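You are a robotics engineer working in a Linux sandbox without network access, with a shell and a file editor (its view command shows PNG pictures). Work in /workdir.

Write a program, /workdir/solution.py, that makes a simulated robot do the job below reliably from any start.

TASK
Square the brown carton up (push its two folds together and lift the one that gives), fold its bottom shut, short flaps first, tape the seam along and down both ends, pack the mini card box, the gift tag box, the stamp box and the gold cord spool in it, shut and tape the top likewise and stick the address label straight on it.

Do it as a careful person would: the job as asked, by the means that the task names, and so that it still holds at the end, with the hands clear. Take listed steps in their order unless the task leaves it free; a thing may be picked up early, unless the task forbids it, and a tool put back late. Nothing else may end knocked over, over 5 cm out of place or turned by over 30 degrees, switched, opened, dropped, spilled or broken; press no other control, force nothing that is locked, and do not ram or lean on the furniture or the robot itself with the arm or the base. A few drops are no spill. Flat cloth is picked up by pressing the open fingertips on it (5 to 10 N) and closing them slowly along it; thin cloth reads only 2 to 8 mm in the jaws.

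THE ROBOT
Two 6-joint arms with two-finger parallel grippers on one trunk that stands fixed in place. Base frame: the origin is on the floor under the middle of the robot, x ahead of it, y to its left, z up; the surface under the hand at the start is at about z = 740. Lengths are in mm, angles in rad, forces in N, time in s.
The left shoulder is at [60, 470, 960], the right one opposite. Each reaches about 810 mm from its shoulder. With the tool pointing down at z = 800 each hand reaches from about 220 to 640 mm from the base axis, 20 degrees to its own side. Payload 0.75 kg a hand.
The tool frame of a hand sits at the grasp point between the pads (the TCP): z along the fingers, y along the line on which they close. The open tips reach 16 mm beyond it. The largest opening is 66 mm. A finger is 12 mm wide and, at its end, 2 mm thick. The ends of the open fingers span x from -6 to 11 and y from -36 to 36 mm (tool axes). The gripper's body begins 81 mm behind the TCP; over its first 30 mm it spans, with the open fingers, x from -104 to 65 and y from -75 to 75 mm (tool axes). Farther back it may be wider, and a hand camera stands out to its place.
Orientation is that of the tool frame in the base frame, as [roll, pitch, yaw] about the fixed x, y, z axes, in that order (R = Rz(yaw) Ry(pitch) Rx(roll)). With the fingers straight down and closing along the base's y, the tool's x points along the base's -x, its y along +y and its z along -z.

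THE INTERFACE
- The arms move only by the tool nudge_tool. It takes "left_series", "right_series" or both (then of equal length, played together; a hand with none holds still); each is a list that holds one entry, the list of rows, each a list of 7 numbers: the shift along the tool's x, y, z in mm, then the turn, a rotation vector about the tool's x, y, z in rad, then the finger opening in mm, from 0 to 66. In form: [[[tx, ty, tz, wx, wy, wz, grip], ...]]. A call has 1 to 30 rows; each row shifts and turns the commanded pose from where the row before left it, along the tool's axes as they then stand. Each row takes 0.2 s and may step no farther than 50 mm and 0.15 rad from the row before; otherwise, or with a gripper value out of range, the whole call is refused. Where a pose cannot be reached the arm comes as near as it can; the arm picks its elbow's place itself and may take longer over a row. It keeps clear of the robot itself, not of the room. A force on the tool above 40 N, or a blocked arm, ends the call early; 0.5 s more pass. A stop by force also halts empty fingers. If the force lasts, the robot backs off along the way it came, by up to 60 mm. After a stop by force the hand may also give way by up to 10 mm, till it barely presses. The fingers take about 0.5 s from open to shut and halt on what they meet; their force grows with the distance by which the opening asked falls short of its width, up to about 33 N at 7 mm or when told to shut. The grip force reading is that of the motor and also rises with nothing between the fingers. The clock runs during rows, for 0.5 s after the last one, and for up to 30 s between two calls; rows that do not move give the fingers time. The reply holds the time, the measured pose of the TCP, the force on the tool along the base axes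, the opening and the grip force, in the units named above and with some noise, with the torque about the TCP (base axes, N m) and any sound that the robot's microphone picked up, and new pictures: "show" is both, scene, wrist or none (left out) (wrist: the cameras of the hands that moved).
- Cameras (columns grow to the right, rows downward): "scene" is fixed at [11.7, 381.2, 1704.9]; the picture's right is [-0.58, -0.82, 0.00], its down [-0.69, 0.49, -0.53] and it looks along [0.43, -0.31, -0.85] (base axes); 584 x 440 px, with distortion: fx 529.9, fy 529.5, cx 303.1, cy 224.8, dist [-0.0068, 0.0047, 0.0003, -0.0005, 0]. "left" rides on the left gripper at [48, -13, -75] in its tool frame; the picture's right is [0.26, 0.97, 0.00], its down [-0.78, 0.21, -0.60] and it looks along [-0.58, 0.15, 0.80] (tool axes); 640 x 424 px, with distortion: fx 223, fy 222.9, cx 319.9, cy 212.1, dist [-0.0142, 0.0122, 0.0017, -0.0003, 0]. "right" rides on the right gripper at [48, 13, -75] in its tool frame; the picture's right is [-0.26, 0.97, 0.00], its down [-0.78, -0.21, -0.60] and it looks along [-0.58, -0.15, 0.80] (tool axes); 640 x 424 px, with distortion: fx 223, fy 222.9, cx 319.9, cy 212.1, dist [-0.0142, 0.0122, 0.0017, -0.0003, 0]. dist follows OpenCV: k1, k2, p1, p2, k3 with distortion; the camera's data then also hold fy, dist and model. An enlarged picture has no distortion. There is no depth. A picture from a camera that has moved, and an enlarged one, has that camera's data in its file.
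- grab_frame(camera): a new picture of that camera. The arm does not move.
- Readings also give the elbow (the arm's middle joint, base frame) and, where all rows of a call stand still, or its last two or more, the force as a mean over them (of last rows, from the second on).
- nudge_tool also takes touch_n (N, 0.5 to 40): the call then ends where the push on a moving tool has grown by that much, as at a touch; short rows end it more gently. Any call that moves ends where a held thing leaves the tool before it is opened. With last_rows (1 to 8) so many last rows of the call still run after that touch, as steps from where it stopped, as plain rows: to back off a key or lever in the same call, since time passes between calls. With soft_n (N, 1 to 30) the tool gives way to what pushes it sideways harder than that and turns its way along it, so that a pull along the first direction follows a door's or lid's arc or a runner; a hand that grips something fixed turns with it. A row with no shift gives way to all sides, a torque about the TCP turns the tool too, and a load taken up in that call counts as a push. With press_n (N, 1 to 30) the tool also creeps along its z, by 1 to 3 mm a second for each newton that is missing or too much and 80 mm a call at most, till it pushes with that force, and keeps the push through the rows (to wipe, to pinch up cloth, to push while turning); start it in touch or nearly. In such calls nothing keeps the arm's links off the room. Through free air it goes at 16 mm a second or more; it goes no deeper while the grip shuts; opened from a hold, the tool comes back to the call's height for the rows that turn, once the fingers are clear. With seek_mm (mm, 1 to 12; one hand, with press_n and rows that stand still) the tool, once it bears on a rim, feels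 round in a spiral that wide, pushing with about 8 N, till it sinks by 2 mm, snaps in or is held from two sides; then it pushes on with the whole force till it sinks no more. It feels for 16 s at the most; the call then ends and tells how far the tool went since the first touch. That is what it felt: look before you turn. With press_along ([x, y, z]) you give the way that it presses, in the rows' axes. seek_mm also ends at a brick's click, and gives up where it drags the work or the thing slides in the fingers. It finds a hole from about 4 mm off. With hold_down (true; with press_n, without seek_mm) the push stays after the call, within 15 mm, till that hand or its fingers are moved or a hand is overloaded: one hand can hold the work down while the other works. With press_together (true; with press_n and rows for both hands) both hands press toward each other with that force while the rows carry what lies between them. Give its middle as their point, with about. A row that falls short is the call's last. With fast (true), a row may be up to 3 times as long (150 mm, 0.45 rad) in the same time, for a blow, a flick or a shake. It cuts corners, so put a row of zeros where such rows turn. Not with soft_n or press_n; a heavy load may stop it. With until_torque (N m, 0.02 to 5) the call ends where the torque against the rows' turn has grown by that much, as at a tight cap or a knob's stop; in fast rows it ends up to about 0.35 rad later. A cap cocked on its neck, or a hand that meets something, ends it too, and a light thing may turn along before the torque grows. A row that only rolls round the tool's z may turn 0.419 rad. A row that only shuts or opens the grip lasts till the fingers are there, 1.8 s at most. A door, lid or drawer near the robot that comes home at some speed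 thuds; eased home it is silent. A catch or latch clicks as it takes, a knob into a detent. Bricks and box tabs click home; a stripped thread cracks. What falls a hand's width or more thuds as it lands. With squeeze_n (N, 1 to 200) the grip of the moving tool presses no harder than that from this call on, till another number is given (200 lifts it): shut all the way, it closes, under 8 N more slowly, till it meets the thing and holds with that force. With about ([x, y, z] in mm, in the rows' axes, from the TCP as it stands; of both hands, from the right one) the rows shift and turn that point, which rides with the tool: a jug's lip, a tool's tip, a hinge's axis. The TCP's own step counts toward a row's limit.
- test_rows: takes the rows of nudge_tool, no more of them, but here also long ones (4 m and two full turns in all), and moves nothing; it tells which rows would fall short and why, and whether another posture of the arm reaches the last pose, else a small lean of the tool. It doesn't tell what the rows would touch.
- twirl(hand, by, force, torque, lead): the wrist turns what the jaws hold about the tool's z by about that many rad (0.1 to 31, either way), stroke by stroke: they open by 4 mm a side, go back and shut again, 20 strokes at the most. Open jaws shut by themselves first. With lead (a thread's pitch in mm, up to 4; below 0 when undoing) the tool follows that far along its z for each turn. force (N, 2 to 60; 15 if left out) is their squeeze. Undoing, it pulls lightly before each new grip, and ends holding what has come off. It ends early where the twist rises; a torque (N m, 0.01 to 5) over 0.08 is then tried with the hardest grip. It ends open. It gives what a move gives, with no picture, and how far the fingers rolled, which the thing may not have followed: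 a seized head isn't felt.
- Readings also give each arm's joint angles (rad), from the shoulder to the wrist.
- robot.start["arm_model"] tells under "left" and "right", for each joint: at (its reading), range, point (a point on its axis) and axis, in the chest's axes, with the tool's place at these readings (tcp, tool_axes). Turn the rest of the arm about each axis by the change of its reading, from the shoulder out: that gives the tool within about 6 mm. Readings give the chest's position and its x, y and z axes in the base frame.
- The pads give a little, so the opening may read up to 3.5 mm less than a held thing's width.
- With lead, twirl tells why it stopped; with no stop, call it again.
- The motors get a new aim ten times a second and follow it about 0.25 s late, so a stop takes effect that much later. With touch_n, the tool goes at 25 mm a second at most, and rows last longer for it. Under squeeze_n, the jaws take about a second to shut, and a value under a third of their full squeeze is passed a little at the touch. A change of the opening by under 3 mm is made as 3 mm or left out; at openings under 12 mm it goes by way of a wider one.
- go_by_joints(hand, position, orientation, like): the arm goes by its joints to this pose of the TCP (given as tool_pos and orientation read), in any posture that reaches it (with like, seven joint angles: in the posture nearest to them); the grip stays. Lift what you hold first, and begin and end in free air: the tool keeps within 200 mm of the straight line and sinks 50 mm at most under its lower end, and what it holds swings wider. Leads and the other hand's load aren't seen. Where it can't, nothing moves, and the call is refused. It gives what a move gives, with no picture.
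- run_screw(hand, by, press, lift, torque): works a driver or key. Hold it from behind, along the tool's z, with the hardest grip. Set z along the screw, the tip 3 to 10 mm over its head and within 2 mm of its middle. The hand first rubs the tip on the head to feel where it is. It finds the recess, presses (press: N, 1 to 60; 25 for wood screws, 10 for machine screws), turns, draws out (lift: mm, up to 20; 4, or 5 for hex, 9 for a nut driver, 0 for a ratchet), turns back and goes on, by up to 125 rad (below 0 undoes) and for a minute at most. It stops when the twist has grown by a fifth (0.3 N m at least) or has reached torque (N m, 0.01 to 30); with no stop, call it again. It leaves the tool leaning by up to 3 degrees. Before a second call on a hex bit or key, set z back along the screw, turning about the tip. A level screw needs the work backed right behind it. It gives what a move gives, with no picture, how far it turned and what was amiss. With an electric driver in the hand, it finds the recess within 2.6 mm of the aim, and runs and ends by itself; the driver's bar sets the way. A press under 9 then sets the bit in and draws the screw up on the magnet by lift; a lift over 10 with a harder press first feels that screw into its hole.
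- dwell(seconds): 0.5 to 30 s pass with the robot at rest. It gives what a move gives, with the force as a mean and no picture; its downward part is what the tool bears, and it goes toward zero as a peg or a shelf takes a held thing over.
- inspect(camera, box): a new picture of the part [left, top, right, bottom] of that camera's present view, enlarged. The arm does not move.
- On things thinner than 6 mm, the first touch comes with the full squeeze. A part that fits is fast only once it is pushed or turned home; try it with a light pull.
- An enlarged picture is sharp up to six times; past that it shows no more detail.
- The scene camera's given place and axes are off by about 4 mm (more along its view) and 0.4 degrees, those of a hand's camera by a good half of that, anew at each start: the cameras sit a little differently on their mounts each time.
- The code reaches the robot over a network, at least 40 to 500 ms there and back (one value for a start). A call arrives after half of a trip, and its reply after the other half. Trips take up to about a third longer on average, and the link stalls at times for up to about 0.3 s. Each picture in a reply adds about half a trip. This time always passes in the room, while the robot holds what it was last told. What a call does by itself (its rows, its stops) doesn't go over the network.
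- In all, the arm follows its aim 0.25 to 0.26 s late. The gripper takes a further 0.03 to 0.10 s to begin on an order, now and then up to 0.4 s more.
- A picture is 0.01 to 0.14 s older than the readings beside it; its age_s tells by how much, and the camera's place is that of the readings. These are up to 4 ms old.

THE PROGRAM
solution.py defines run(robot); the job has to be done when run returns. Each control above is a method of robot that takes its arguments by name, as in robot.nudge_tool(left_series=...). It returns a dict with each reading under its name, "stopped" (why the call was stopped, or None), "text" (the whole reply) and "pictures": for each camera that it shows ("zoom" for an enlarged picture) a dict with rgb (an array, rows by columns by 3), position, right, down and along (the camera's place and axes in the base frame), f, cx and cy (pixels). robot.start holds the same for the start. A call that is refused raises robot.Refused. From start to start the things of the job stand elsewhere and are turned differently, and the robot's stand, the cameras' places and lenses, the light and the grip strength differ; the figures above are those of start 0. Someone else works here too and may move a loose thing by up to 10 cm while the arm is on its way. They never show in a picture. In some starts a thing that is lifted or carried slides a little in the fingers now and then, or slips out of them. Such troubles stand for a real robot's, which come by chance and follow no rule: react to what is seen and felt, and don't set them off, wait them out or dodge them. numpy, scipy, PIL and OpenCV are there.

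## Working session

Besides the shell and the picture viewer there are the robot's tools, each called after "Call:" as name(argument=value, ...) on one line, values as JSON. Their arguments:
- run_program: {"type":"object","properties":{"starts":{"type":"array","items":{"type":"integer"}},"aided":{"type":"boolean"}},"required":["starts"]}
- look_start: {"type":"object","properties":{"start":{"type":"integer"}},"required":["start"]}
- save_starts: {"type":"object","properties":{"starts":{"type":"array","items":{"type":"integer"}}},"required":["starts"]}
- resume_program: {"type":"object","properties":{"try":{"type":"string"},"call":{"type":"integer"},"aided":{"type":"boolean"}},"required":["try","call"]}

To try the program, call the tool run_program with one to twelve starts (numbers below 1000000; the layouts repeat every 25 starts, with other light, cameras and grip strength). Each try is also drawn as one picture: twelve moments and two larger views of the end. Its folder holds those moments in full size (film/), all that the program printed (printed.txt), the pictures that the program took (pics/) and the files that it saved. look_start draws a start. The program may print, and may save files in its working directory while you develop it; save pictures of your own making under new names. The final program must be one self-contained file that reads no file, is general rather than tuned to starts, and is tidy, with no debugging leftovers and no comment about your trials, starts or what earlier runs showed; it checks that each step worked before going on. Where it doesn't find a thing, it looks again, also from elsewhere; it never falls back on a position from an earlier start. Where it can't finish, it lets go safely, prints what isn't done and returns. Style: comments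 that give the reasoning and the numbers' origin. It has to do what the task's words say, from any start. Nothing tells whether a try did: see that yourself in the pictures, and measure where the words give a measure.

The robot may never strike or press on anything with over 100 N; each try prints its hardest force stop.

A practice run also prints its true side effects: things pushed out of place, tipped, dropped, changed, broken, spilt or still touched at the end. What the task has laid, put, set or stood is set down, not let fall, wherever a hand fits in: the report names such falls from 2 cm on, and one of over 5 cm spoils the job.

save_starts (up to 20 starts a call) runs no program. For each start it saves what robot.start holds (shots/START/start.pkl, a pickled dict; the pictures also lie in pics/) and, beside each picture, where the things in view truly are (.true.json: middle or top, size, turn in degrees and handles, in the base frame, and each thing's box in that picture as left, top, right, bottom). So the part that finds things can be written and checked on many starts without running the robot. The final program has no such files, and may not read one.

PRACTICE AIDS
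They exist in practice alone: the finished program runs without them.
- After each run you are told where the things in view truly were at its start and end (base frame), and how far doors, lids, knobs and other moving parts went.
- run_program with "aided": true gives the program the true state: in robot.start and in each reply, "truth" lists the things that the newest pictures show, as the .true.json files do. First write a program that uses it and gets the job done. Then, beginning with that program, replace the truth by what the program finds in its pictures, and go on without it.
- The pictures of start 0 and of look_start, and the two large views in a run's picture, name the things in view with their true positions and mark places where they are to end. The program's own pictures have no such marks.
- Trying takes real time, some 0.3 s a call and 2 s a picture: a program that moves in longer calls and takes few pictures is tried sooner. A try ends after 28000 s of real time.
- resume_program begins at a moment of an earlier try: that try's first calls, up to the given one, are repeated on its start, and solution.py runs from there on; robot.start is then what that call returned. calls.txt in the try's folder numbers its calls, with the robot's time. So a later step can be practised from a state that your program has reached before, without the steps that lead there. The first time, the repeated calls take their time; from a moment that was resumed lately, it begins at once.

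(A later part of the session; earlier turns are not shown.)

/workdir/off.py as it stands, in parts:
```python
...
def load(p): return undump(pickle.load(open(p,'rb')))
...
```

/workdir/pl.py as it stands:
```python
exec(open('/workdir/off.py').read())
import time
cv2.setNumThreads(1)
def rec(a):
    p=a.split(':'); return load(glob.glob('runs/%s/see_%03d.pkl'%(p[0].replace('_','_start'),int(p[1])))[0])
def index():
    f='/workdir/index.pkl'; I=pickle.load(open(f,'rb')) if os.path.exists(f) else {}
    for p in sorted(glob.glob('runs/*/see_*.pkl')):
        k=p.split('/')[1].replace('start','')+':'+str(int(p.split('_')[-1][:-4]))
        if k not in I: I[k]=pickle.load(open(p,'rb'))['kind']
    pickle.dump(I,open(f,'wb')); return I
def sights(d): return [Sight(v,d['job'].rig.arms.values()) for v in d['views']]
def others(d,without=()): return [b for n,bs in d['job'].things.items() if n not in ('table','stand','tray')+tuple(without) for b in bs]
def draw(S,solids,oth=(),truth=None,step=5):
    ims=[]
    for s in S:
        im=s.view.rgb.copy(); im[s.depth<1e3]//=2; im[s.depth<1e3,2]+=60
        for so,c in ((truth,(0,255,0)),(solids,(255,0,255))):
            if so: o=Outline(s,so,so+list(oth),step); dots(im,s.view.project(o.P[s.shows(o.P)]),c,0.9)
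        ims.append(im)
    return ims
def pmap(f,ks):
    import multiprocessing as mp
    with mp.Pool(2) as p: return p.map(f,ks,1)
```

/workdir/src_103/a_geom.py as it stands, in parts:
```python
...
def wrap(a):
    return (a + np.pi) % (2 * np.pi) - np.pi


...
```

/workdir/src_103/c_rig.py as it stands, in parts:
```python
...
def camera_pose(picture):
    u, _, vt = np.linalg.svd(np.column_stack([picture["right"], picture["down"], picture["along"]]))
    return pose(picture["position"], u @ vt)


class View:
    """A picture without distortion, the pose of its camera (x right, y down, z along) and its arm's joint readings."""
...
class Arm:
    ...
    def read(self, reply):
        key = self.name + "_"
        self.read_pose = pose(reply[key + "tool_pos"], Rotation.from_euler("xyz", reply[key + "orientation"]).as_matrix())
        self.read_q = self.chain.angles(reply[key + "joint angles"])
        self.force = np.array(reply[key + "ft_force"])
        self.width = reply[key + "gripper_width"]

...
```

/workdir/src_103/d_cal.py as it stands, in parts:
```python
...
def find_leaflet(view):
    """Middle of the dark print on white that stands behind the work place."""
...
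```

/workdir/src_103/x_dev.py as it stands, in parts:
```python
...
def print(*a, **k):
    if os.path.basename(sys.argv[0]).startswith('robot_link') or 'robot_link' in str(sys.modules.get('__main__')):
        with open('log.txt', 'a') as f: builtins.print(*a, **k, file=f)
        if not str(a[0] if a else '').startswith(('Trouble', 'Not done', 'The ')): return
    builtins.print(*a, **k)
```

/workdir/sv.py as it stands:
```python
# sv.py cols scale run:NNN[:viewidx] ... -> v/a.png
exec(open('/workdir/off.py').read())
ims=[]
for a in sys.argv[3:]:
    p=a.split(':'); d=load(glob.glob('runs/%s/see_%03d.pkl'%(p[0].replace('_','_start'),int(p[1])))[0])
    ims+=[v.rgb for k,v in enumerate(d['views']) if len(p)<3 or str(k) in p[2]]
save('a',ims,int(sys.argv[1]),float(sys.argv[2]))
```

```bash
cd /workdir && sed -n '501,834p' src/h_job.py
```

```text
            return [self.carton.but(T=pose(T[:3, 3] + s * np.r_[place - T[:2, 3], 0] + up * Z, rz(s * spin) @ T[:3, :3]))
                    for s, up in zip([0, 0.02, 0.25, 0.5, 0.75, 1, 1], [0, lift, lift, lift, lift, lift, 2])]

        spots = self.spots(wanted, lambda place: swinging(place)[2::2])
        # A tube that the table's friction holds askew springs back when it is lifted.
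        if np.linalg.norm(spots[0][1] - T[:2, 3]) > 18 * slack or abs(spin) > 6 * DEG * slack or abs(self.carton.skew - np.pi / 2) > 10 * DEG:
            self.steer(spots, swinging, (1, 3))

    # -- Flaps --------------------------------------------------------------

    def pinch(self, wall, asides, cartons):
        """Options and path for holding a flap between the pads while the carton passes through these states."""
        def path(choice):
            aside, slant, side = choice
            return [c.flap(wall) @ pose([0, aside, FLAP - 10], axes(rx(slant * DEG) @ -Z, y=side * X)) for c in cartons]

        return [(((aside - asides[0]) / 50) ** 2 + (slant / 45) ** 2, (aside, slant, side))
                for aside in asides for slant in range(-50, 51, 10) for side in (1, -1)], path

    def push(self, wall, asides, cartons):
        """Options and path for keeping the shut fingertips on a flap while it goes through these states."""
        angles = np.array([c.folds[0, wall] for c in cartons]) / DEG
        inward, W = np.sign(angles[-1] - angles[0]), cartons[0].wall(wall)[:3, :3]

        def path(choice):
            R, rise, aside = choice
            return [tip_pose(at(c.flap(wall), [inward * (BOARD / 2 + 2 + 8 * (a == angles[0])), aside, PUSH_REACH]),
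                             rot(-W[:, 1] * rise * DEG * (a - angles[0]) / (angles[-1] - angles[0])) @ R) for c, a in zip(cartons, angles)]

        # A finger's sides spread by 21 degrees, so it must lean more than that from the flap to touch with its tip.
        lean = -15 if inward < 0 else 38 - angles[0] / (2 if angles[0] < 0 else 3)
        return [(cost + abs(rise) / 100 + k / 3, (R, rise, aside)) for cost, R in stances(W @ [-np.tan(lean * DEG), -asides[0] / 80, -1], 30, step=15)
                for rise in ((0, -20) if inward < 0 else (0, 20, 35)) for k, aside in enumerate(asides)], path

    def bear(self, wall, asides, cartons):
        """As push, for holding the carton fast through a flap that comes to lie on the goods."""
        def path(choice):
            R, aside = choice
            return [tip_pose(at(c.flap(wall), [BOARD / 2 + 8 * (c is cartons[0]), aside, 46]), R) for c in cartons]

        return [(cost + k / 3, (R, aside)) for cost, R in gripping(cartons[-1].flap(wall)[:3, 0]) for k, aside in enumerate(asides)], path

    def plan(self, tasks, cartons, walls):
        """Cost and tool poses for the tasks (options and path) of one or both hands on the flaps of these walls."""
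        arms, scenes = self.rig.arms, [self.scene(c, stubs=walls) for c in cartons[:1] + cartons]
        whole = {h: (options, lambda choice, path=path: [path(choice)[0] @ pose(-55 * Z)] + path(choice)) for h, (options, path) in tasks.items()}
        if len(tasks) == 2:
            cost, choices = choose_both(arms, whole, scenes, 15.0)
        else:
            (hand, task), = whole.items()
            idle = arms[opposite(hand)]
            cost, choice = choose(arms[hand], *task, [scene.beside(arm_balls(idle, idle.q)) for scene in scenes], 15.0)
            choices = choice and {hand: choice}
        NOTE("plan", walls, cost, *(choices or {}).items())
        return cost, choices and {h: tasks[h][1](choice) for h, choice in choices.items()}

    def bend(self, *alternatives):
        """Bend flaps by the best of the alternatives, and return the hands' paths. An alternative has, for one or both
        hands, the method (pinch, bear or push), the wall, the angles (degrees) and the places along the flap.

        The carton slides more easily than a flap bends, so a hand that pinches or bears takes up the other one's push,
        and a hand whose flap lies shut holds the carton down through it.
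        """
        rig, carton, plans = self.rig, self.carton, []
        for moves in alternatives:
            walls = [wall for _, wall, _, _ in moves.values()]
            cartons = [carton.but(folds=dict(zip(walls, step))) for step in np.transpose([angles for _, _, angles, _ in moves.values()]) * DEG]
            tasks = {h: method(wall, asides, cartons) for h, (method, wall, _, asides) in moves.items()}
            plans.append((*self.plan(tasks, cartons, walls), moves, cartons))
        _, paths, moves, cartons = min(plans, key=lambda plan: plan[0])
        if paths is None:
            raise Trouble("the hands have no room to fold the flaps")
        forces, pinching = {}, [h for h in moves if moves[h][0] == self.pinch]
        for h, (_, wall, angles, _) in moves.items():
            forces[h] = np.array([0 * Z if a == angles[0] else -HOLD_DOWN * Z if a == angles[-1] > 90 else
                                  -flap_torque(wall, a - carton.folds[0, wall] / DEG) / PUSH_REACH * c.flap(wall)[:3, 0]
                                  for a, c in zip(angles, cartons)])
            rig.arms[h].grip = 36 if h in pinching else 0
        for h in moves:
            if moves[h][0] != self.push:
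                forces[h][:, :2] = -forces[opposite(h)][:, :2]
        self.approach(**{h: p[0] for h, p in paths.items()})
        for h in pinching:
            forces[h][:, 2] = -4
            rig.settle(h, tries=1)
            rig.fingers(squeeze=30, rows=6, **{h: 0})
        self.move(speed=28, rest=15, **{h: [rig.arms[h].pressing(*pair) for pair in zip(p, forces[h])][1:] for h, p in paths.items()})
        self.carton = cartons[-1]
        return paths

    def let_go(self, paths, walls):
        """Let bent flaps spring back, which they do by about four tenths."""
        self.move(speed=70, **{h: [p[-3], shifted(p[-3] @ pose(-25 * Z), 45 * Z)] for h, p in paths.items()})
        self.carton = self.carton.but(folds={wall: SPRING_BACK * self.carton.folds[0, wall] for wall in walls})
        self.see_carton()

    def face_robot(self, slack):
        """Stand the carton across in front of the robot; to be packed, nearer to the goods."""
        self.swing((395, 50) if self.carton.taped[1] else (400, 0), -90, slack)

    def flare(self):
        """Bend the long flaps outward, out of the hand's way: the near one between the pads, the far one from inside."""
        self.face_robot(1)
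        near = 3 if self.carton.T[0, 1] > 0 else 1
        rest = self.carton.folds[0] / DEG
        pulled, pushed = np.linspace(rest[near], -48, 5), np.r_[rest[4 - near] + 10, np.linspace(rest[4 - near], -48, 5)[1:]]
        paths = self.bend(*({a: (self.pinch, near, pulled, [0, 20, -20]), b: (self.push, 4 - near, pushed, [0, 20, -20])} for a, b in (HANDS, HANDS[::-1])))
        self.move(speed=70, **{h: p[-3] for h, p in paths.items()})
        self.rig.fingers(**dict.fromkeys(HANDS, 20))
        self.let_go(paths, (1, 3))

    def plan_short(self, hand, held, first, second):
        """Cost, the holder's pose, the other hand's poses at these angles, and the lever of its second push."""
        carton, holder, wall = self.carton, opposite(hand), self.facing(0)[hand]
        W, corner = carton.wall(wall)[:3, :3], 1 if held == (wall + 1) % 4 else -1
        cost, hold = self.plan({holder: self.pinch(held, [corner * a for a in (70, 55, 40)], [carton])}, [carton], [held])
        if hold is None:
            return np.inf, None, None, None
        # The open tube gives way by 10 degrees, till the flap comes down between the long walls and squares it.
        giving = carton.skew - corner * 10 * DEG * (carton.folds[1, 1] < 1)
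        skews = np.r_[np.interp(first, [0, 15, 60, 100], [carton.skew, giving, giving, np.pi / 2]), [np.pi / 2] * len(second)]
        cartons = [carton.sheared(skew, held).but(folds={wall: a * DEG}) for skew, a in zip(skews, first + second)]
        scenes = [self.scene(c, more=[box(c.flap(i), [-10, -LONG / 2, 30], [10, LONG / 2, FLAP + 8]) for i in (1, 3)],
                             other=(holder, hold[holder][0])) for c in cartons]

        def pushing(choice):
            lean, twist, aside, reach = choice
            poses = []
            for c, (y, z) in zip(cartons, [(64, 68)] * len(first) + [(aside, reach)] * len(second)):
                along = W @ [-np.tan(np.interp(c.folds[0, wall] / DEG, [0, 149], [32, 0]) * DEG), corner * np.tan(lean * DEG), -1]
                poses.append(tip_pose(at(c.flap(wall), [BOARD / 2 + 2, corner * y, z]), axes(along, y=rz(twist * DEG) @ W[:, 0])))
            return poses

        options = [(abs(lean - 15) / 30 + (50 - aside) / 30 + (58 - reach) / 12, (lean, twist + half, aside, reach)) for lean in range(5, 31, 5)
                   for twist in range(-45, 46, 15) for half in (0, 180) for aside in (50, 42, 34) for reach in (58, 52, 46)]
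        more, choice = choose(self.rig.arms[hand], options, pushing, scenes, 0.0)
        more -= 5 * W[:, 0] @ carton.wall(held)[:3, 0]      # at a narrow corner the flap would jam on the held one
        NOTE("short", hand, held, cost, more, choice)
        return (cost + more, hold[holder][0], pushing(choice), choice[-1]) if choice else (np.inf, None, None, None)

    def fold_short(self, hand, deep):
        """Crease a short flap. The carton slides or shears more easily than a flap bends, so the other hand holds a long
        flap, and the first push is slow and near their common corner. A deep second one, nearer to the fold, where the
        hand has room, takes the flap on down into the carton, so that it stays level when let go."""
        self.face_robot(2.2)
        rig, carton = self.rig, self.carton
        holder, wall = opposite(hand), self.facing(0)[hand]
        rest = carton.folds[0, wall] / DEG
        first, second = [-14, 15, 35, 60, 80, 100], [42, 65, 90, 110, 125, 138, 151] if deep else [42]
        _, hold, poses, reach = min((self.plan_short(hand, held, first, second) for held in (1, 3)), key=lambda plan: plan[0])
        if poses is None:
            raise Trouble("the hands have no room to fold a short flap")
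        rig.arms[holder].grip, rig.arms[hand].grip = 36, 0
        self.approach(**{holder: hold, hand: poses[0]})
        rig.settle(*HANDS, tries=1)
        rig.fingers(squeeze=20, rows=6, **{holder: 0})
        torques = np.r_[np.interp(first - rest, [0, 15, 135], [0, 250, 500]) / 68, np.interp(second, [max(55, rest), 110, 149], [0, 430, 530]) / reach]
        forces = [-force * carton.flap(wall, a * DEG)[:3, 0] for a, force in zip(first + second, torques)]
        pushes = [rig.arms[hand].pressing(T, force) for T, force in zip(poses, forces)]
        holds = [rig.arms[holder].pressing(hold, -force * [1, 1, 0]) for force in forces]
        self.move(speed=10, **{hand: pushes[1:4], holder: holds[1:4]})
        self.move(speed=30, rest=5, **{hand: pushes[4:6], holder: holds[4:6]})
        self.move(speed=80, **{hand: [poses[4], poses[3], poses[2], poses[6]], holder: hold})
        if deep:
            self.move(speed=45, rest=25, **{hand: pushes[7:], holder: holds[7:]})
            self.move(speed=80, **{hand: [poses[-3], poses[-5], poses[-6]], holder: hold})
        self.carton = carton.but(folds={wall: SPRING_BACK * max(first + second) * DEG})
        self.withdraw(**{hand: 80})
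        rig.fingers(**{holder: 36})
        self.withdraw(**{holder: 55})
        self.see_carton()

    def crease_long(self):
        """Fold both long flaps down and let them go. First the seam is turned so that the right hand can tape it."""
        self.swing(*TAPING_PLACE)
        rig, walls, S, packed = self.rig, self.facing(1), self.seam_frame(), self.carton.taped[1]

        def folding(hand, wait=0, asides=(0, -20, 20)):
            first = min(CREASED, self.carton.folds[0, walls[hand]] / DEG) - 8
            return self.push, walls[hand], [first] * (1 + wait) + [a for a in (-12, 8, 25, 45, 65, 80, 91) if a > first + 10], asides

        if packed:
            # The flap over the pile could not be creased, so the left hand holds it till the first long flap lies on it.
            # The right hand pushes close to it, or the carton would swing round the left one.
            wall = 0 if self.carton.wall(0)[:3, 0] @ S[:3, 0] < 0 else 2
            closing, first = folding("right", 2, (-40, -25, -10)), self.carton.folds[0, wall] / DEG - 8
            holding = self.bear, wall, [first, (first + ON_GOODS) / 2] + [ON_GOODS] * (len(closing[2]) - 2), (-32, -26, -38)
        else:
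            # A push under the flared flap would lift the light carton and tilt it about the pinched flap's fold.
            # Bending that flap inward first presses the carton down against this.
            closing, first = folding("right", 1), self.carton.folds[0, walls["left"]] / DEG
            holding = self.pinch, walls["left"], [first] + [max(first, min(a + 28, 8)) for a in closing[2][1:]], (0, -20, 20)
        paths = self.bend({"left": holding, "right": closing})
        if packed:
            self.carton = self.carton.but(folds={wall: np.pi / 2})
        else:
            rig.fingers(left=24)
        self.move(left=rig.left.now @ pose(-15 * Z), speed=80)
        self.withdraw(left=80)
        self.let_go(paths | self.bend({"left": folding("left")}), (1, 3))

    def hold_shut(self):
        """Press both creased long flaps down with the left hand, a fingertip on each, clear of where the tape begins."""
        rig, left, S = self.rig, self.rig.left, self.seam_frame()
        R = min((axes(S[:3, :3] @ [np.sin(40 * DEG), 0, -np.cos(40 * DEG)], y=s * S[:3, 1]) for s in (1, -1)),
                key=lambda R: abs(left.solve(pose(S[:3, 3], R))[5]))
        rest = min(CREASED, self.carton.folds[0, [1, 3]].min() / DEG)
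        reach = 60.0    # from the folds; the jaws close as these spots near each other, so that the pads need not slide
        for angle in (rest - 12, rest + 8, (rest + 98) / 2, 90):
            T = tip_pose(at(S, [-40, 0, reach * np.cos(angle * DEG)]), R)
            left.grip = min(OPEN, SHORT + BOARD - 2 * reach * np.sin(angle * DEG))
            if angle < rest:
                self.travel(rest=1, left=shifted(T, 40 * Z))
                self.confirm()
                self.move(left=T, speed=80, rest=1)
                rig.settle("left")
            else:
                self.move(left=left.pressing(T, -2 * flap_torque(1, angle - rest) / reach * Z - 5 * (angle == 90) * Z), speed=40, rest=1)
        shut = dict.fromkeys(range(4), np.pi / 2)
        carton, _, share = fit_carton(self.sights(CAMERAS, self.carton.outline()), self.carton.but(folds=shut), self.screens("carton"))
        NOTE("shut", at(inv(S) @ left.now, TIP * Z), share)
        if share < FOUND or left.now[2, 3] > T[2, 3] + 9:
            raise Trouble("the long flaps do not shut")
        self.carton = self.last_seen = carton.but(folds=shut)


class Packing(Folding):
    """The steps in which a hand brings something to the carton: the tape, the goods and the label."""

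    # -- Taking up and putting back -----------------------------------------

    def grasp(self, arm, name, grip, poses, squeeze):
        """Grip a thing at the first of these tool poses, which lead on up from its place."""
        rig = self.rig
        for T, speed in ((poses[0] @ pose(-30 * Z), 150), (poses[0], 60)):
            self.move(speed=speed, rest=1, **{arm.name: T})
            rig.settle(arm.name)
        self.held, self.grip = Held(arm, name, [T @ inv(grip) for T in poses], arm.grip), grip
        del self.things[name]
        rig.fingers(squeeze=squeeze, rows=6, **{arm.name: 0})
        self.feel()

    def feel(self):
        if self.held.arm.width < EMPTY:
            raise Trouble("the %s is not in the hand" % self.held.name)

    def carry(self, balls):
        self.held.arm.carried = np.c_[at(inv(self.grip), balls[:, :3]), balls[:, 3:]]

    def forget_held(self):
        """Till the next look, the thing is taken to lie in its old place."""
        arm, name, *_ = self.held
        self.held = arm.load = arm.carried = None
        if name in self.places:
            self.things[name] = placed(self.places[name], THINGS[name].bulk)

    def put_back(self):
        """Set the held thing down in its place, by the way that it came."""
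        arm, _, way, opening = self.held
        poses = [F @ self.grip for F in way]
        self.travel(**{arm.name: poses[-1]})
        self.move(speed=80, spin=0.4, **{arm.name: poses[-2]})
        arm.load = arm.load and (GUN_ON_NOSE, arm.load[1])
        self.move(speed=80, spin=0.4, rest=1, **{arm.name: poses[-3::-1]})
        self.forget_held()
        self.rig.fingers(**{arm.name: opening})
        self.withdraw(**{arm.name: 90})

    # -- Tape ---------------------------------------------------------------

    def plan_gun(self):
        """The grip, and tool poses from the lying gun to the gun upright in the air; it is tipped up over its nose."""
        G = self.places["tape gun"]
        nose = at(G, [5, -8, -GUN_HEIGHT])

        def raising(choice, shares=(0.33, 0.65)):
            tilt, lean, elevation, veer = choice
            upright = rotvec(gun_pose(Z, elevation, rz(veer * DEG) @ -G[:3, 0])[:3, :3] @ G[:3, :3].T)
            poses = [turn_about(nose, upright * s) @ G @ gun_grip(tilt) for s in (*shares, 1)]
            return [G @ turn_about([0, 31, -10], lean * DEG * X) @ gun_grip(tilt)] + poses[:-1] + [shifted(poses[-1], [-20, 0, 110])]

        options = [(abs(tilt) / 15 + lean / 5 + abs(elevation - 45) / 40 + abs(veer + 15) / 50, (tilt, lean, elevation, veer))
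                   for tilt in (0, -5, -10) for lean in range(2, 15) for elevation in (45, 60) for veer in (0, -15, -30)]
        choice = self.pick("right", options, raising, self.scene(without=["tape gun"]), "take up the tape gun", 22.0)
        return gun_grip(choice[0]), raising(choice, np.linspace(0.02 * choice[1], 0.65, 10))

    def bend_wrist(self, flipped):
        """High above the table, let the right wrist go over to its other posture."""
        arm = self.rig.right
        if arm.flipped != flipped:
            T = pose([400, -380, 1080], axes([0.2, 0.5, -0.8], y=Y if flipped else -Y))
            self.travel(right=T)
            q = arm.chain.inverse(T @ pose(R=rz(np.pi)), flip=flipped)
            self.ran(any(self.rig.jump("right", q) and np.abs(arm.q - q).max() < 0.15 for _ in range(3)))

    def take_gun(self):
        arm = self.rig.right
        arm.grip = 44
        self.bend_wrist(True)
        self.travel(rest=2, right=self.plan_gun()[1][0] @ pose(-90 * Z))
        self.places["tape gun"] = self.unmoved("tape gun", self.sights(["right"], self.corners("tape gun")))
        grip, poses = self.plan_gun()
        self.travel(right=poses[0] @ pose(-90 * Z))
        self.grasp(arm, "tape gun", grip, poses, 200)
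        middle = at(inv(grip), GUN_MIDDLE)
        arm.load = (GUN_ON_NOSE, middle)
        self.move(right=poses[1:-1], speed=80, spin=0.4, rest=1)
        arm.load = (GUN_MASS, middle)
        self.carry(gun_balls())
        self.move(right=poses[-1], speed=80, spin=0.4, rest=1)
        self.feel()

    def see_held_gun(self):
        """Measure how the gun sits in the hand, and where the carton has been pushed to."""
        arm, gun = self.rig.right, THINGS["tape gun"]
        self.feel()

        def slipped(x):
            return arm.now @ inv(self.grip) @ moved(pose(GUN_HELD), x) @ pose(-GUN_HELD)

        bulk = placed(arm.now @ inv(self.grip), gun.bulk)
        sights = self.sights(CAMERAS, box_corners(bulk[:5]))
        x, _, share = fit(sights, lambda x: placed(slipped(x), gun.solids), [8, 3, 4, 1.5, 4, 4], self.carton.boxes())
        NOTE("held gun", share, np.round(x, 1))
        if share < FOUND:
            raise Trouble("the tape gun has slipped in the hand")
        self.grip, carton = inv(slipped(x)) @ arm.now, self.carton
        screens = placed(slipped(x), gun.bulk) + self.screens("carton")
        x, _, share = fit(sights, lambda x: carton.but(T=moved(carton.T, x)).boxes(), [6, 6, 0.5, 0.1, 0.1, 2], screens, 12.0)
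        if share > SURE:
            self.carton = carton.but(T=moved(carton.T, x))

    def seam_frame(self):
        """Frame on the middle of the shut end, with x along the seam and away from the robot."""
```

```bash
cd /workdir && sed -n '936,1040p;1115,1176p' src/h_job.py
```

```text
        """Set one of the goods down in its corner of the carton."""
        self.face_robot(2.2)
        self.locate("left", [name])
        rig, arm, carton = self.rig, self.rig.left, self.carton
        size, (along, aside, height) = np.array(GOODS[name][0], float), GOODS[name][1]
        near = np.sign(carton.T[:3, 0] @ (arm.chain.shoulder - carton.T[:3, 3]))
        slot = carton.T @ pose([near * along, aside, BOARD - WALL_HALF[0] + height], rz(np.pi * (near * along < 0)))
        outward = np.sign(near * along * aside)

        def carrying(choice):
            spin, offset, lean, tilt = choice
            grip = tip_pose([offset, 0, size[2] - 15], axes(ry(-lean * DEG) @ -Z, x=X))
            take = self.places[name] @ pose(R=rz(spin * DEG)) @ grip
            # The hand's rail is nearly as wide as the carton, so the hand leans till the rail is in the middle.
            put = slot @ turn_about([0, -outward * size[1] / 2, 0], outward * tilt * DEG * X) @ grip
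            return [take, take @ pose(-60 * Z)] + [shifted(put, up * Z) for up in (190 - height, 120, 80, 40, 0)]

        spins = range(0, 360, 30) if size[0] == size[1] else (0, 180)
        options = [(abs(offset) / 25 + lean / 60 + abs(tilt - 14) / 10, (spin, offset, lean, tilt)) for spin in spins
                   for offset in ((0,) if size[0] == size[1] else (-14, 0, 14)) for lean in (0, 8, 16, 24) for tilt in (10, 14, 18, 22)]
        width = min(OPEN, size[1] + 14)
        scene = self.scene(without=[name, "tray"])
        cost, choice = choose(arm, options, carrying, scene, width, steady=False)
        if choice is None:
            raise Trouble("the left hand has no room to pack the " + name)
        NOTE("pack", name, cost, choice); WHY(arm, carrying(choice), scene, width)
        self.travel(rest=2, left=carrying(choice)[1])
        self.places[name] = self.unmoved(name, self.sights(["left"], self.corners(name), 15))
        take, _, above, *_, put = carrying(choice)
        way = [shifted(take, up * Z) for up in (0, 25, 70)]
        self.grasp(arm, name, inv(self.places[name]) @ take, way, 10)
        self.move(left=way[-1], speed=100)
        self.carry(good_balls(size))
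        self.travel(left=above)
        rig.settle("left")
        self.confirm()
        self.move(left=shifted(put, 25 * Z), speed=110, rest=1)
        rig.settle("left", tries=1)
        self.feel()
        self.move(left=put, speed=50, rest=1)
        self.forget_held()
        rig.fingers(left=width)
        self.move(left=[shifted(put, 30 * Z), above], speed=120, rest=2)
        if find(self.sights(HANDS, carton.outline()), THINGS[name], slot, carton.boxes(), 40) is None:
            print("The %s was let go inside the carton, but is not seen in its corner." % name)
        self.goods.remove(name)
        del self.places[name], self.things[name]

    # -- Label --------------------------------------------------------------

    def take_label(self):
        """Pinch the label by the end that sticks out of the feeder, and peel it off upward."""
        self.locate("right", ["label feeder"])
        rig, right, S, label = self.rig, self.rig.right, self.seam_frame(), self.places["label feeder"]
        way = [label @ pose(d) for d in ([0, 0, 0], [12, 0, 50], [15, 0, 140])]

        def taking(pitch, slant, side):
            # Where the feeder stands close to the robot, the fingers come at a wide slant and slip over the label's side edge.
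            before = [-25, -slant / 4, 0] if abs(slant) < 50 else [-2, -54 * np.sign(slant), 0]
            return [pinching(F, pitch, slant, side) for F in [label @ pose(before)] + way]

        options = [((pitch / 35) ** 2 + lay / 30 + abs(slant - 45) / 40, (pitch, lay, sense * slant, side)) for pitch in (15, 22, 30, 38, 46)
                   for lay in (30, 38, 46) for slant in (15, 30, 45, 52, 60, 66, 72) for sense in (1, -1) for side in (1, -1)]
        cost, choice = choose(right, options, lambda c: taking(c[0], *c[2:]) + laying(S, *c[1:]), self.scene(), 12.0, steady=False)
        if choice is None:
            raise Trouble("the right hand has no room to take the label")
        NOTE("label", cost, choice)
        pitch, self.label_plan = choice[0], choice[1:]
        right.grip = 12 + 2 * PINCH[0] * np.sin(pitch * DEG)
        before, take, *lifted = taking(pitch, *choice[2:])
        self.travel(right=shifted(before, 45 * Z))
        self.move(right=before, speed=60, rest=1)
        rig.settle("right")
        seen = self.unmoved("label feeder", self.sights(("right", "scene"), self.corners("label feeder"), 25))
        self.move(right=shifted(take, seen[:3, 3] - label[:3, 3]), speed=30, rest=1)
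        rig.fingers(right=0, squeeze=15, rows=6)
        self.grip = pinching(HERE, 0, *choice[2:])
        self.held = Held(right, "label", [T @ inv(self.grip) for T in [take] + lifted], 12)
        if not rig.move(right=lifted, speed=50, rest=1):    # the jerk of peeling may be taken for a slip; the next step looks
            self.move(right=lifted[-1], speed=50, rest=1)
        self.carry(np.array([[x, y, -x / 4, 12, 8] for x in (60, 105) for y in (-30, 30)]))

    def dab(self, arm, poses):
        """Wiping would drag the carton along, so the fingertips press spot after spot."""
        self.move(speed=70, **{arm.name: [P for T in poses for P in (
            shifted(T, 7 * Z), arm.pressing(T, -6 * Z), arm.pressing(T, -8 * Z), shifted(T, 7 * Z))]})

    def label_error(self):
        """The shift and turn along the table that make up for how the label is seen to hang in the hand."""
        right = self.rig.right
        F, droop = right.aim @ inv(self.grip) @ pose(PINCH), DROOP * np.cos(self.label_plan[0] * DEG)

        def hanging(x):
            return hanging_label(F @ moved(HERE, x), droop + x[6] * DEG)

        edges, wanted = hanging(np.zeros(7))
        sights = self.sights(("left", "scene"), box_corners(edges), 25)
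        x, _, share = max((fit(sights, lambda x: hanging(x)[0], wider * np.array([6, 6, 2, 2, 2, 5, 6]), [], 10.0) for wider in (1, 2, 3)), key=lambda found: found[1])
        NOTE("held label", share, np.round(x, 1))
        if share < FOUND:
            self.forget_held()
            raise Trouble("the label is not in the hand")
        end = hanging(x)[1]
        return pose(wanted[:3, 3], rz(heading(wanted[:3, 1]) - heading(end[:3, 1]))) @ pose(-end[:3, 3])

        """After trouble: get clear, see how the carton stands now, and put back what a hand holds, unless it is to keep it."""
        self.back_off()
        if self.last_seen:
            self.seek_carton()
            if self.held and self.held.name != keep:
                self.put_back()
            self.bend_wrist(False)
            self.see_carton()

    def next_step(self):
        """What the carton, as last seen, needs next: a method and its arguments."""
        if self.last_seen is None:
            return self.survey,
        if self.carton.T[2, 2] < -0.7 and not any(self.carton.taped):
            self.carton = self.carton.upended()     # both ends of the open tube are alike
        carton = self.carton
        folds, upright, (shut, bottom_shut) = carton.folds[0] / DEG, carton.T[2, 2], carton.taped
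        if shut:
            return self.press_label if self.label_laid else self.lay_label if self.held else self.take_label,
        if upright < -0.7 and bottom_shut:
            return self.roll,
        if upright < 0.7:
            return self.stand_up if bottom_shut or carton.skew > 78 * DEG else self.square_up,
        if folds[[1, 3]].min() > 35:
            return self.seal,
        # Long flaps wedge fast on short ones that stand 5 degrees above level; the one over the goods is held down instead.
        short = [(h, wanted > 45) for h, wanted in (("right", 86), ("left", 45 if bottom_shut else 86)) if folds[self.facing(0)[h]] < wanted]
        if not short or folds[[1, 3]].max() > 35:
            return self.crease_long,
        if folds[[1, 3]].max() > -12:
            return self.flare,
        if bottom_shut and self.goods:
            return self.pack, self.goods[0]
        return self.fold_short, *short[0]

    def undone(self):
        taped = self.last_seen.taped if self.last_seen else (False, False)
        parts = [("square the carton up", self.last_seen and abs(self.last_seen.skew / DEG - 90) < 12), ("fold and tape the bottom", taped[1]),
                 *(("pack the " + name, name not in self.goods) for name in GOODS), ("shut and tape the top", taped[0]), ("stick the label on", self.done)]
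        return [what for what, done in parts if not done]

    def attempt(self, action, *arguments):
        """Tells whether the action ran through. A ValueError comes from a fit to pictures that show next to nothing."""
        try:
            action(*arguments)
        except (Trouble, ValueError) as trouble:
            print("Trouble: %s." % trouble)
            NOTE(traceback.format_exc() if isinstance(trouble, ValueError) else [f.name for f in traceback.extract_tb(trouble.__traceback__) if f.name != "g"][1:])
            return False
        return True

    def work(self):
        """Every step ends with a look, and the next is chosen by what was seen, so a step that failed is taken again."""
        tries = Counter()
        while not self.done:
            step = self.next_step()
            stage = step, self.last_seen and self.last_seen.taped
            tries[stage] += 1
            if tries[stage] > TRIES or not (self.attempt(*step) or any(self.attempt(self.recover, "label") for _ in range(3))):
                self.attempt(self.recover)
                print("Not done: %s." % ", ".join(self.undone()))
                return
```

```bash
cd /workdir && grep -l "not seen in its corner" runs/*/log.txt; for f in $(grep -l "left the tool" runs/*/log.txt); do echo "$f: $(awk '/^== /{s=$0} /left the tool/&&/call/{print s, $0}' $f | cut -c1-130 | tr '\n' ';')"; done; awk 'length>120' solution.py | wc -l; awk 'length>130' solution.py | wc -l; python3 -c "import black" 2>&1 | tail -1; python3 -c "import autopep8" 2>&1 | tail -1;  python3 -c "import yapf" 2>&1 | tail -1; ls shots | wc -l; awk '/take_label/{p=1} p' runs/103_start222/log.txt | head -12 | cut -c1-200
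```

```text
runs/072_start31/log.txt: == checkpoint over at call 291, t=596.9    [call 383] stopped in row 4 (left hand): the held thing left the tool; the commanded po;
runs/085_start45/log.txt: == 698 take_label     [call 713] stopped in row 4 (right hand): the held thing left the tool; the commanded pose is now the measur;
runs/089_start108/log.txt: == 428 pack gift tag box    [call 442] stopped in row 4 (left hand): the held thing left the tool; the commanded pose is now the m;
runs/101_start203/log.txt: == 387 pack mini card box    [call 403] stopped in row 4 (left hand): the held thing left the tool; the commanded pose is now the ;
runs/101_start205/log.txt: == 673 take_label     [call 687] stopped in row 5 (right hand): the held thing left the tool; the commanded pose is now the measur;
runs/101_start207/log.txt: == 339 seal     [call 370] stopped in row 9 (right hand): the held thing left the tool; the commanded pose is now the measured one;
runs/102_start212/log.txt: == 665 take_label     [call 679] stopped in row 4 (right hand): the held thing left the tool; the commanded pose is now the measur;
158
72
ModuleNotFoundError: No module named 'black'
ModuleNotFoundError: No module named 'autopep8'
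ModuleNotFoundError: No module named 'yapf'
25
== 688 take_label 
   pick look right 0.13 (-165,62,0)
located [692] label [395 -414] -14 e[-2 -2 -1]
   label 2.09 (15,30,-45,1)
   unmoved label feeder 0.76 [ 7. -3. -1.] 0.46
== 700 lay_label 
   pick look left 0.05 (120,50,0)
   unmoved carton 0.70 [ 0. -1.  1.] 0.16
   held label 0.96 [-5.9 -3.6  2.1  0.6 -1.9  2.6  1.3]
   pick press the label left 0.29 z[ 0.13 -0.12 -0.98] y[ 0.53  0.85 -0.03]
== 719 press_label 
   pick look left 0.11 (112,46,0)
```

```bash
cd /workdir && for f in runs/09[4-9]*/log.txt runs/10*/log.txt; do l=$(grep -h "unmoved label\|held label\|^   label [0-9]" $f | sed 's/  */ /g; s/unmoved label feeder//' | tr '\n' ' '); [ -n "$l" ] && echo "${f:5:12} $l"; done; python3 sv.py 2 0.9 103_222:696 2>&1 | tail -1; ls runs/103_start222 | grep "see_69"
```

```text
094_start102  label 2.46 (22,30,45,1)   0.78 [ 0. 0. -0.] 0.09  held label 0.97 [ 1.8 -1.1 1.2 -0.7 -1.2 -0.4 -1.6] 
094_start104  label 3.78 (38,38,-52,1)   0.74 [-0. -1. -1.] 0.39  held label 0.97 [ 3. 2.9 3.4 0. -2.7 0.1 1.1] 
094_start120  label 4.72 (38,46,-66,1)   0.85 [ 4. -5. -0.] 0.58  held label 0.94 [-6.5 1.1 1.5 0.4 -0.8 0.5 -0.2] 
094_start124  label 2.33 (15,30,45,1)   0.77 [ 0. 1. -1.] 0.13  held label 0.97 [-0.8 -0.1 0.2 0. -3. 0.5 0.5] 
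101_start201  label 3.30 (15,46,60,1)   0.72 [9. 2. 0.] 0.84  held label 0.96 [-6.6 0.8 0.3 0.2 -0.9 -0.3 -1.8] 
101_start203  label 2.13 (15,30,-45,1)   0.81 [ 5. 1. -1.] 0.34  held label 0.97 [-7. -2.4 1.2 0.3 -3.2 2.2 1.5] 
101_start205  label 2.71 (30,30,-45,1)   0.73 [ 5. -8. -2.] 1.69  held label 0.96 [-8. 5.4 1.5 0.1 -2.5 -0.2 0.6] 
101_start206  label 2.32 (22,30,-45,1)   0.83 [4. 2. 0.] 0.15  held label 0.97 [-4.9 -4.4 1.3 0.1 -4.4 0.2 3.2] 
101_start207  label 2.09 (15,30,-45,1)   0.82 [ 4. -0. -1.] 0.29  held label 0.94 [-5.7 -2.9 3.1 0.9 -2.6 0.3 1.2] 
101_start221  label 4.69 (38,46,-66,1)   0.83 [ 4. -3. -1.] 0.40  held label 0.96 [-2.5 4.4 1.7 0.7 -1.2 -0.2 -0.9] 
102_start211  label 2.20 (15,30,45,1)   0.75 [ 3. -1. 1.] 0.50  held label 0.97 [ 2.6 2.1 1.2 -0.5 -1. -0.1 -1.2] 
102_start212  label 3.22 (38,30,-45,-1)   0.77 [-0. -1. -0.] 0.48  held label 0.97 [ 1.3 -0.5 2.5 -0.2 -5.3 0.4 3.1] 
103_start215  label 3.07 (30,30,-30,-1)   0.70 [-1. 1. 0.] 0.22  held label 0.97 [ 0. -0.4 1.4 -0.3 -5. 0. 2.8] 
103_start216  label 2.22 (15,30,45,1)   0.78 [-0. 0. -1.] 0.22  held label 0.97 [ 1.5 -4.8 2.8 -0.6 -2.3 -0.1 0.1] 
103_start217  label 2.23 (15,30,45,1)   0.74 [ 5. -2. 1.] 0.82  held label 0.94 [-0.5 5.1 0.2 0.2 -1.4 0.2 -1.1] 
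103_start218  label 2.62 (30,30,-45,-1)   0.81 [ 5. -2. -1.] 0.42  held label 0.97 [-8.8 1.2 0.5 0.3 -4.7 0.5 3.3] 
103_start219  label 2.69 (30,30,-45,-1)   0.79 [-0. -1. -0.] 0.10  held label 0.97 [-1.9 -0.7 0.6 0.2 -4.1 1.3 2.7] 
103_start222  label 2.09 (15,30,-45,1)   0.76 [ 7. -3. -1.] 0.46  held label 0.96 [-5.9 -3.6 2.1 0.6 -1.9 2.6 1.3] 
103_start223  label 2.26 (15,30,45,1)   0.76 [ 4. -1. 1.] 0.21  held label 0.95 [ 0.9 4.5 1. -0.1 -1. -0.3 -0.8] 
103_start225  label 3.16 (22,38,52,1)   0.74 [10. -0. -1.] 1.02  held label 0.96 [-1.8 -1.7 0.9 0.1 -0.7 -1.1 -1.9] 
IndexError: list index out of range
see_692.pkl
see_697.pkl
```

```bash
cd /workdir
cat dall.py; cat dr.py | head -60 | cut -c1-200; nproc; python3 - <<'EOF'
import json,glob,numpy as np
np.set_printoptions(linewidth=200,suppress=True)
rows=[]
for k in range(25):
    T={}
    for f in glob.glob(f'/workdir/shots/{k}/pics/*.true.json'):
        d=json.load(open(f))
        for t in (d if isinstance(d,list) else d.get('things',[])): T[t['name']]=t
    g=lambda n:(T[n]['centre'][:2]+[T[n]['yaw']]) if n in T else [np.nan]*3
    rows.append([k]+g('brown carton')+g('goods tray')+g('red tape gun')+g('address label'))
print(np.round(rows))
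EOF
```

```text
# dall.py noise seed [layouts]: dry run of whole job on layouts; prints troubles, limits and high costs
exec(open('/workdir/fake.py').read())
import io, contextlib
def one(n):
    NOISE[:] = float(sys.argv[1]), np.random.default_rng(int(sys.argv[2]) + 100 * n)
    job = fakejob(n); o = '%d:' % n
    if job is None: return o + ' -'
    for k in range(40):
        s = job.next_step(); f = io.StringIO(); t0 = time.process_time()
        try:
            with contextlib.redirect_stdout(f): s[0](*s[1:])
        except Trouble as t: return o + ' TROUBLE %s %s %s' % (s[0].__name__, t, cstr(job.carton))
        L = f.getvalue().split('\n'); c = [(float(m[2]), m[1]) for l in L if (m := re.match(r' +((?:pick|pack|label|square|slide|plan \[.*,).*?) (\d+\.\d\d) ', l))]
        if c and max(c)[0] > 4 and s[0].__name__ != 'flare': o += ' %s(%s %.1f)' % (s[0].__name__, max(c)[1][:22], max(c)[0])
        if time.process_time() - t0 > 12: o += ' %s(%.0fs)' % (s[0].__name__, time.process_time() - t0)
        for l in L:
            if '!!' in l: o += '\n   ' + squeeze(l)
        if job.done: return o + ' ok %d steps %d rows' % (k + 1, job.rig.rows)
    return o + ' LOOP ' + s[0].__name__
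for r in pmap(one, [int(a) for a in sys.argv[3:]] or range(25)): print(r)
# dr.py run:ck [steps] : dry run from a checkpoint
exec(open('/workdir/fake.py').read())
job = ckjob(sys.argv[1]) if ':' in sys.argv[1] else fakejob(int(sys.argv[1]))
for k in range(int(sys.argv[2]) if len(sys.argv) > 2 else 1):
    s = job.next_step(); print('==', s[0].__name__, s[1:], cstr(job.carton))
    try: s[0](*s[1:])
    except Trouble as t: print('Trouble', t); break
2
[[   0.  409.  135. -105.  486.  411.  -74.   nan   nan   nan  396. -424.  -85.]
 [   1.  378.  127.  -97.  437.  383.  -98.   nan   nan   nan  331. -429.  -70.]
 [   2.  469.  -43.  -76.   nan   nan   nan  451. -383.    4.  381. -545.  -81.]
 [   3.  493.   77.  -98.  516.  344.  -98.   nan   nan   nan  456. -461.  -95.]
 [   4.  364.  157.  -82.  398.  431.  -81.   nan   nan   nan  357. -382.  -90.]
 [   5.  475.   57.  -97.  464.  311.  -79.   nan   nan   nan  389. -504. -105.]
 [   6.  470.  208.  -80.  504.  457.  -95.   nan   nan   nan  459. -347.  -88.]
 [   7.  488.  144.  -83.  504.  410.  -76.   nan   nan   nan  442. -415. -101.]
 [   8.  434.  131. -108.  427.  381.  -98.   nan   nan   nan  335. -395.  -92.]
 [   9.  444.   69.  -78.  445.  363.  -87.   nan   nan   nan  401. -443.  -98.]
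 [  10.  498.   40.  -90.  498.  295.  -90.   nan   nan   nan  447. -495.  -90.]
 [  11.  485.   12.  -89.  514.  278.  -88.   nan   nan   nan  422. -536.  -72.]
 [  12.  423.   40. -105.  483.  287.  -83.   nan   nan   nan  377. -493.  -98.]
 [  13.  424.  158.  -76.  452.  443. -103.  464. -173.   -5.  403. -336.  -91.]
 [  14.  469.  -40.  -74.  477.  245.  -96.   nan   nan   nan  371. -535.  -91.]
 [  15.  449.  155.  -87.  456.  463. -115.  434. -192.    7.  366. -361. -110.]
 [  16.  458.   50. -104.  511.  298.  -97.   nan   nan   nan  431. -538.  -77.]
 [  17.  487.  180.  -89.  528.  448. -107.  489. -197.   -1.  428. -383.  -57.]
 [  18.  448.  137.  -86.  454.  395. -106.   nan   nan   nan  376. -417. -118.]
 [  19.  466.  109.  -95.  507.  402. -102.  478. -239.    3.  435. -397.  -89.]
 [  20.  432.   30.  -90.  415.  282.  -88.   nan   nan   nan  346. -517.  -98.]
 [  21.  399.   60.  -84.  390.  323.  -92.   nan   nan   nan  347. -482.  -93.]
 [  22.  499.  164. -103.  497.  412.  -91.   nan   nan   nan  452. -426. -104.]
 [  23.  478.  129.  -94.  499.  398.  -98.  492. -220.  -10.  421. -430.  -71.]
 [  24.   nan   nan   nan  517.  453.  -78.   nan   nan   nan  426. -381.  -79.]]
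```

```bash
cd /workdir && cat fake.py | cut -c1-260; cat > r1.py <<'EOF'
exec(open('/workdir/pl.py').read())
out=[]
for k in range(25):
    s=pickle.load(open(f'shots/{k}/start.pkl','rb')); p=s['pictures']['scene']
    out.append(np.round(find_leaflet(View(p,camera_pose(p),'scene'))[:2]).astype(int).tolist())
print(out)
EOF
python3 r1.py
```

```text
# a stand-in robot without physics: arms go exactly where told, perception is ideal. For checking plans offline.
exec(open('/workdir/pl.py').read())
class FakeRig(Rig):
    def call(self, control, **kw): return {'stopped': None, 'text': ''}
    def jump(self, h, q): a = self.arms[h]; a.aim_q = q; a.read_q = q - a.offset; return True
    def play(self, joints, **o):
        n = len(next(iter(joints.values()))); self.rows = getattr(self, 'rows', 0) + n + 4 * int(np.ceil(n / 30)); self.heard += 'rip'
        for h, qs in joints.items():
            a = self.arms[h]
            for q in qs:
                if a.chain.room(q) < 0.02: print('  !! limit', h, np.round(q / DEG), [f.name for f in traceback.extract_stack()][-6:-2]); break
            for p, q in zip([a.aim_q] + list(qs), qs):
                if np.abs(p - q).max() > 0.5: print('  !! jump', h, np.round(p / DEG), np.round(q / DEG), [f.name for f in traceback.extract_stack()][-6:-2]); break
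            a.aim_q = qs[-1]; a.read_q = qs[-1] - a.offset; a.width = max(a.grip, 20)
        return True
NOISE = [0, np.random.default_rng(0)]
def _fit_carton(sights, c, screens):
    k, r = NOISE
    if k: c = c.but(T=pose(c.T[:3, 3] + k * np.r_[r.normal(0, 6, 2), 0], rz(k * r.normal(0, 2) * DEG) @ c.T[:3, :3]), skew=c.skew + k * r.normal(0, 2) * DEG * (c.skew > 1 and not any(c.taped)))
    return c, 0, 1.0
fit_carton = _fit_carton
def search_carton(sights, guesses, *a): return guesses[0], 0, 1.0
def find(sights, thing, T, *a): return T
def match(sights, thing, T, *a): return T, 1.0, 0
def fit(sights, f, sig, *a): return np.zeros(len(sig)), 0, 1.0
def tape_gaps(*a): return 0
Job.sights = lambda *a: []
def fake(job): job.rig.__class__ = FakeRig; return job
def ckjob(a):
    p = a.split(':'); return fake(load('runs/%s/ck_%03d.pkl' % (p[0].replace('_', '_start'), int(p[1])))['job'])
def fakejob(n):
    start = pickle.load(open('/workdir/shots/%d/start.pkl' % n, 'rb'))
    class R: pass
    r = R(); r.start = start; job = fake(Job(r)); T = {}
    for f in glob.glob('/workdir/shots/%d/pics/000_*.true.json' % n):
        for t in json.load(open(f))['things']: T[t['name']] = t
    if 'brown carton' not in T or 'goods tray' not in T: return None
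    c = T['brown carton']
    T.setdefault('red tape gun', dict(centre=[c['centre'][0] + 15, c['centre'][1] - 365, 0], yaw=0))
    T.setdefault('address label', dict(centre=[400, c['centre'][1] - 560, 815], yaw=-90))
    tr = true_frame('tray', T)
    for k, n in enumerate(GOODS): T.setdefault(n, dict(centre=at(tr, [[0, 88, 0], [0, 0, 0], [-40, -88, 0], [50, -88, 0]][k]), yaw=T['goods tray']['yaw']))
    for n in ['tray', 'tape gun', 'label feeder'] + list(GOODS):
        job.places[n] = true_frame(n, T); job.things[n] = placed(job.places[n], THINGS[n].bulk)
    job.carton = job.last_seen = lying_carton(pose([*c['centre'][:2], TABLE], rz(c['yaw'] * DEG)), FLAT)
    job.things['leaflet'] = [box(pose([max(770, c['centre'][0] + 340), 0, 873], axes([-0.9, 0, 0.42], y=Z)), [-300, -150, -5], [300, 150, 5])]
    corner = [job.corners("label feeder")[:, 0].max() + 15, job.corners("tape gun")[:, 1].min() - 15, TABLE]
    job.things["rest"] = [box(pose(corner), [0, 0, 0], [400, -400, 110])]
    return job
[[924, 41], [880, 57], [863, -138], [951, 80], [942, 129], [914, 55], [913, 152], [945, 115], [880, -4], [879, -39], [928, 16], [909, -26], [909, -108], [932, 57], [909, 36], [869, 120], [931, -29], [911, 59], [935, 149], [941, 84], [880, 43], [846, 15], [924, 155], [916, 60], [925, 172]]
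```

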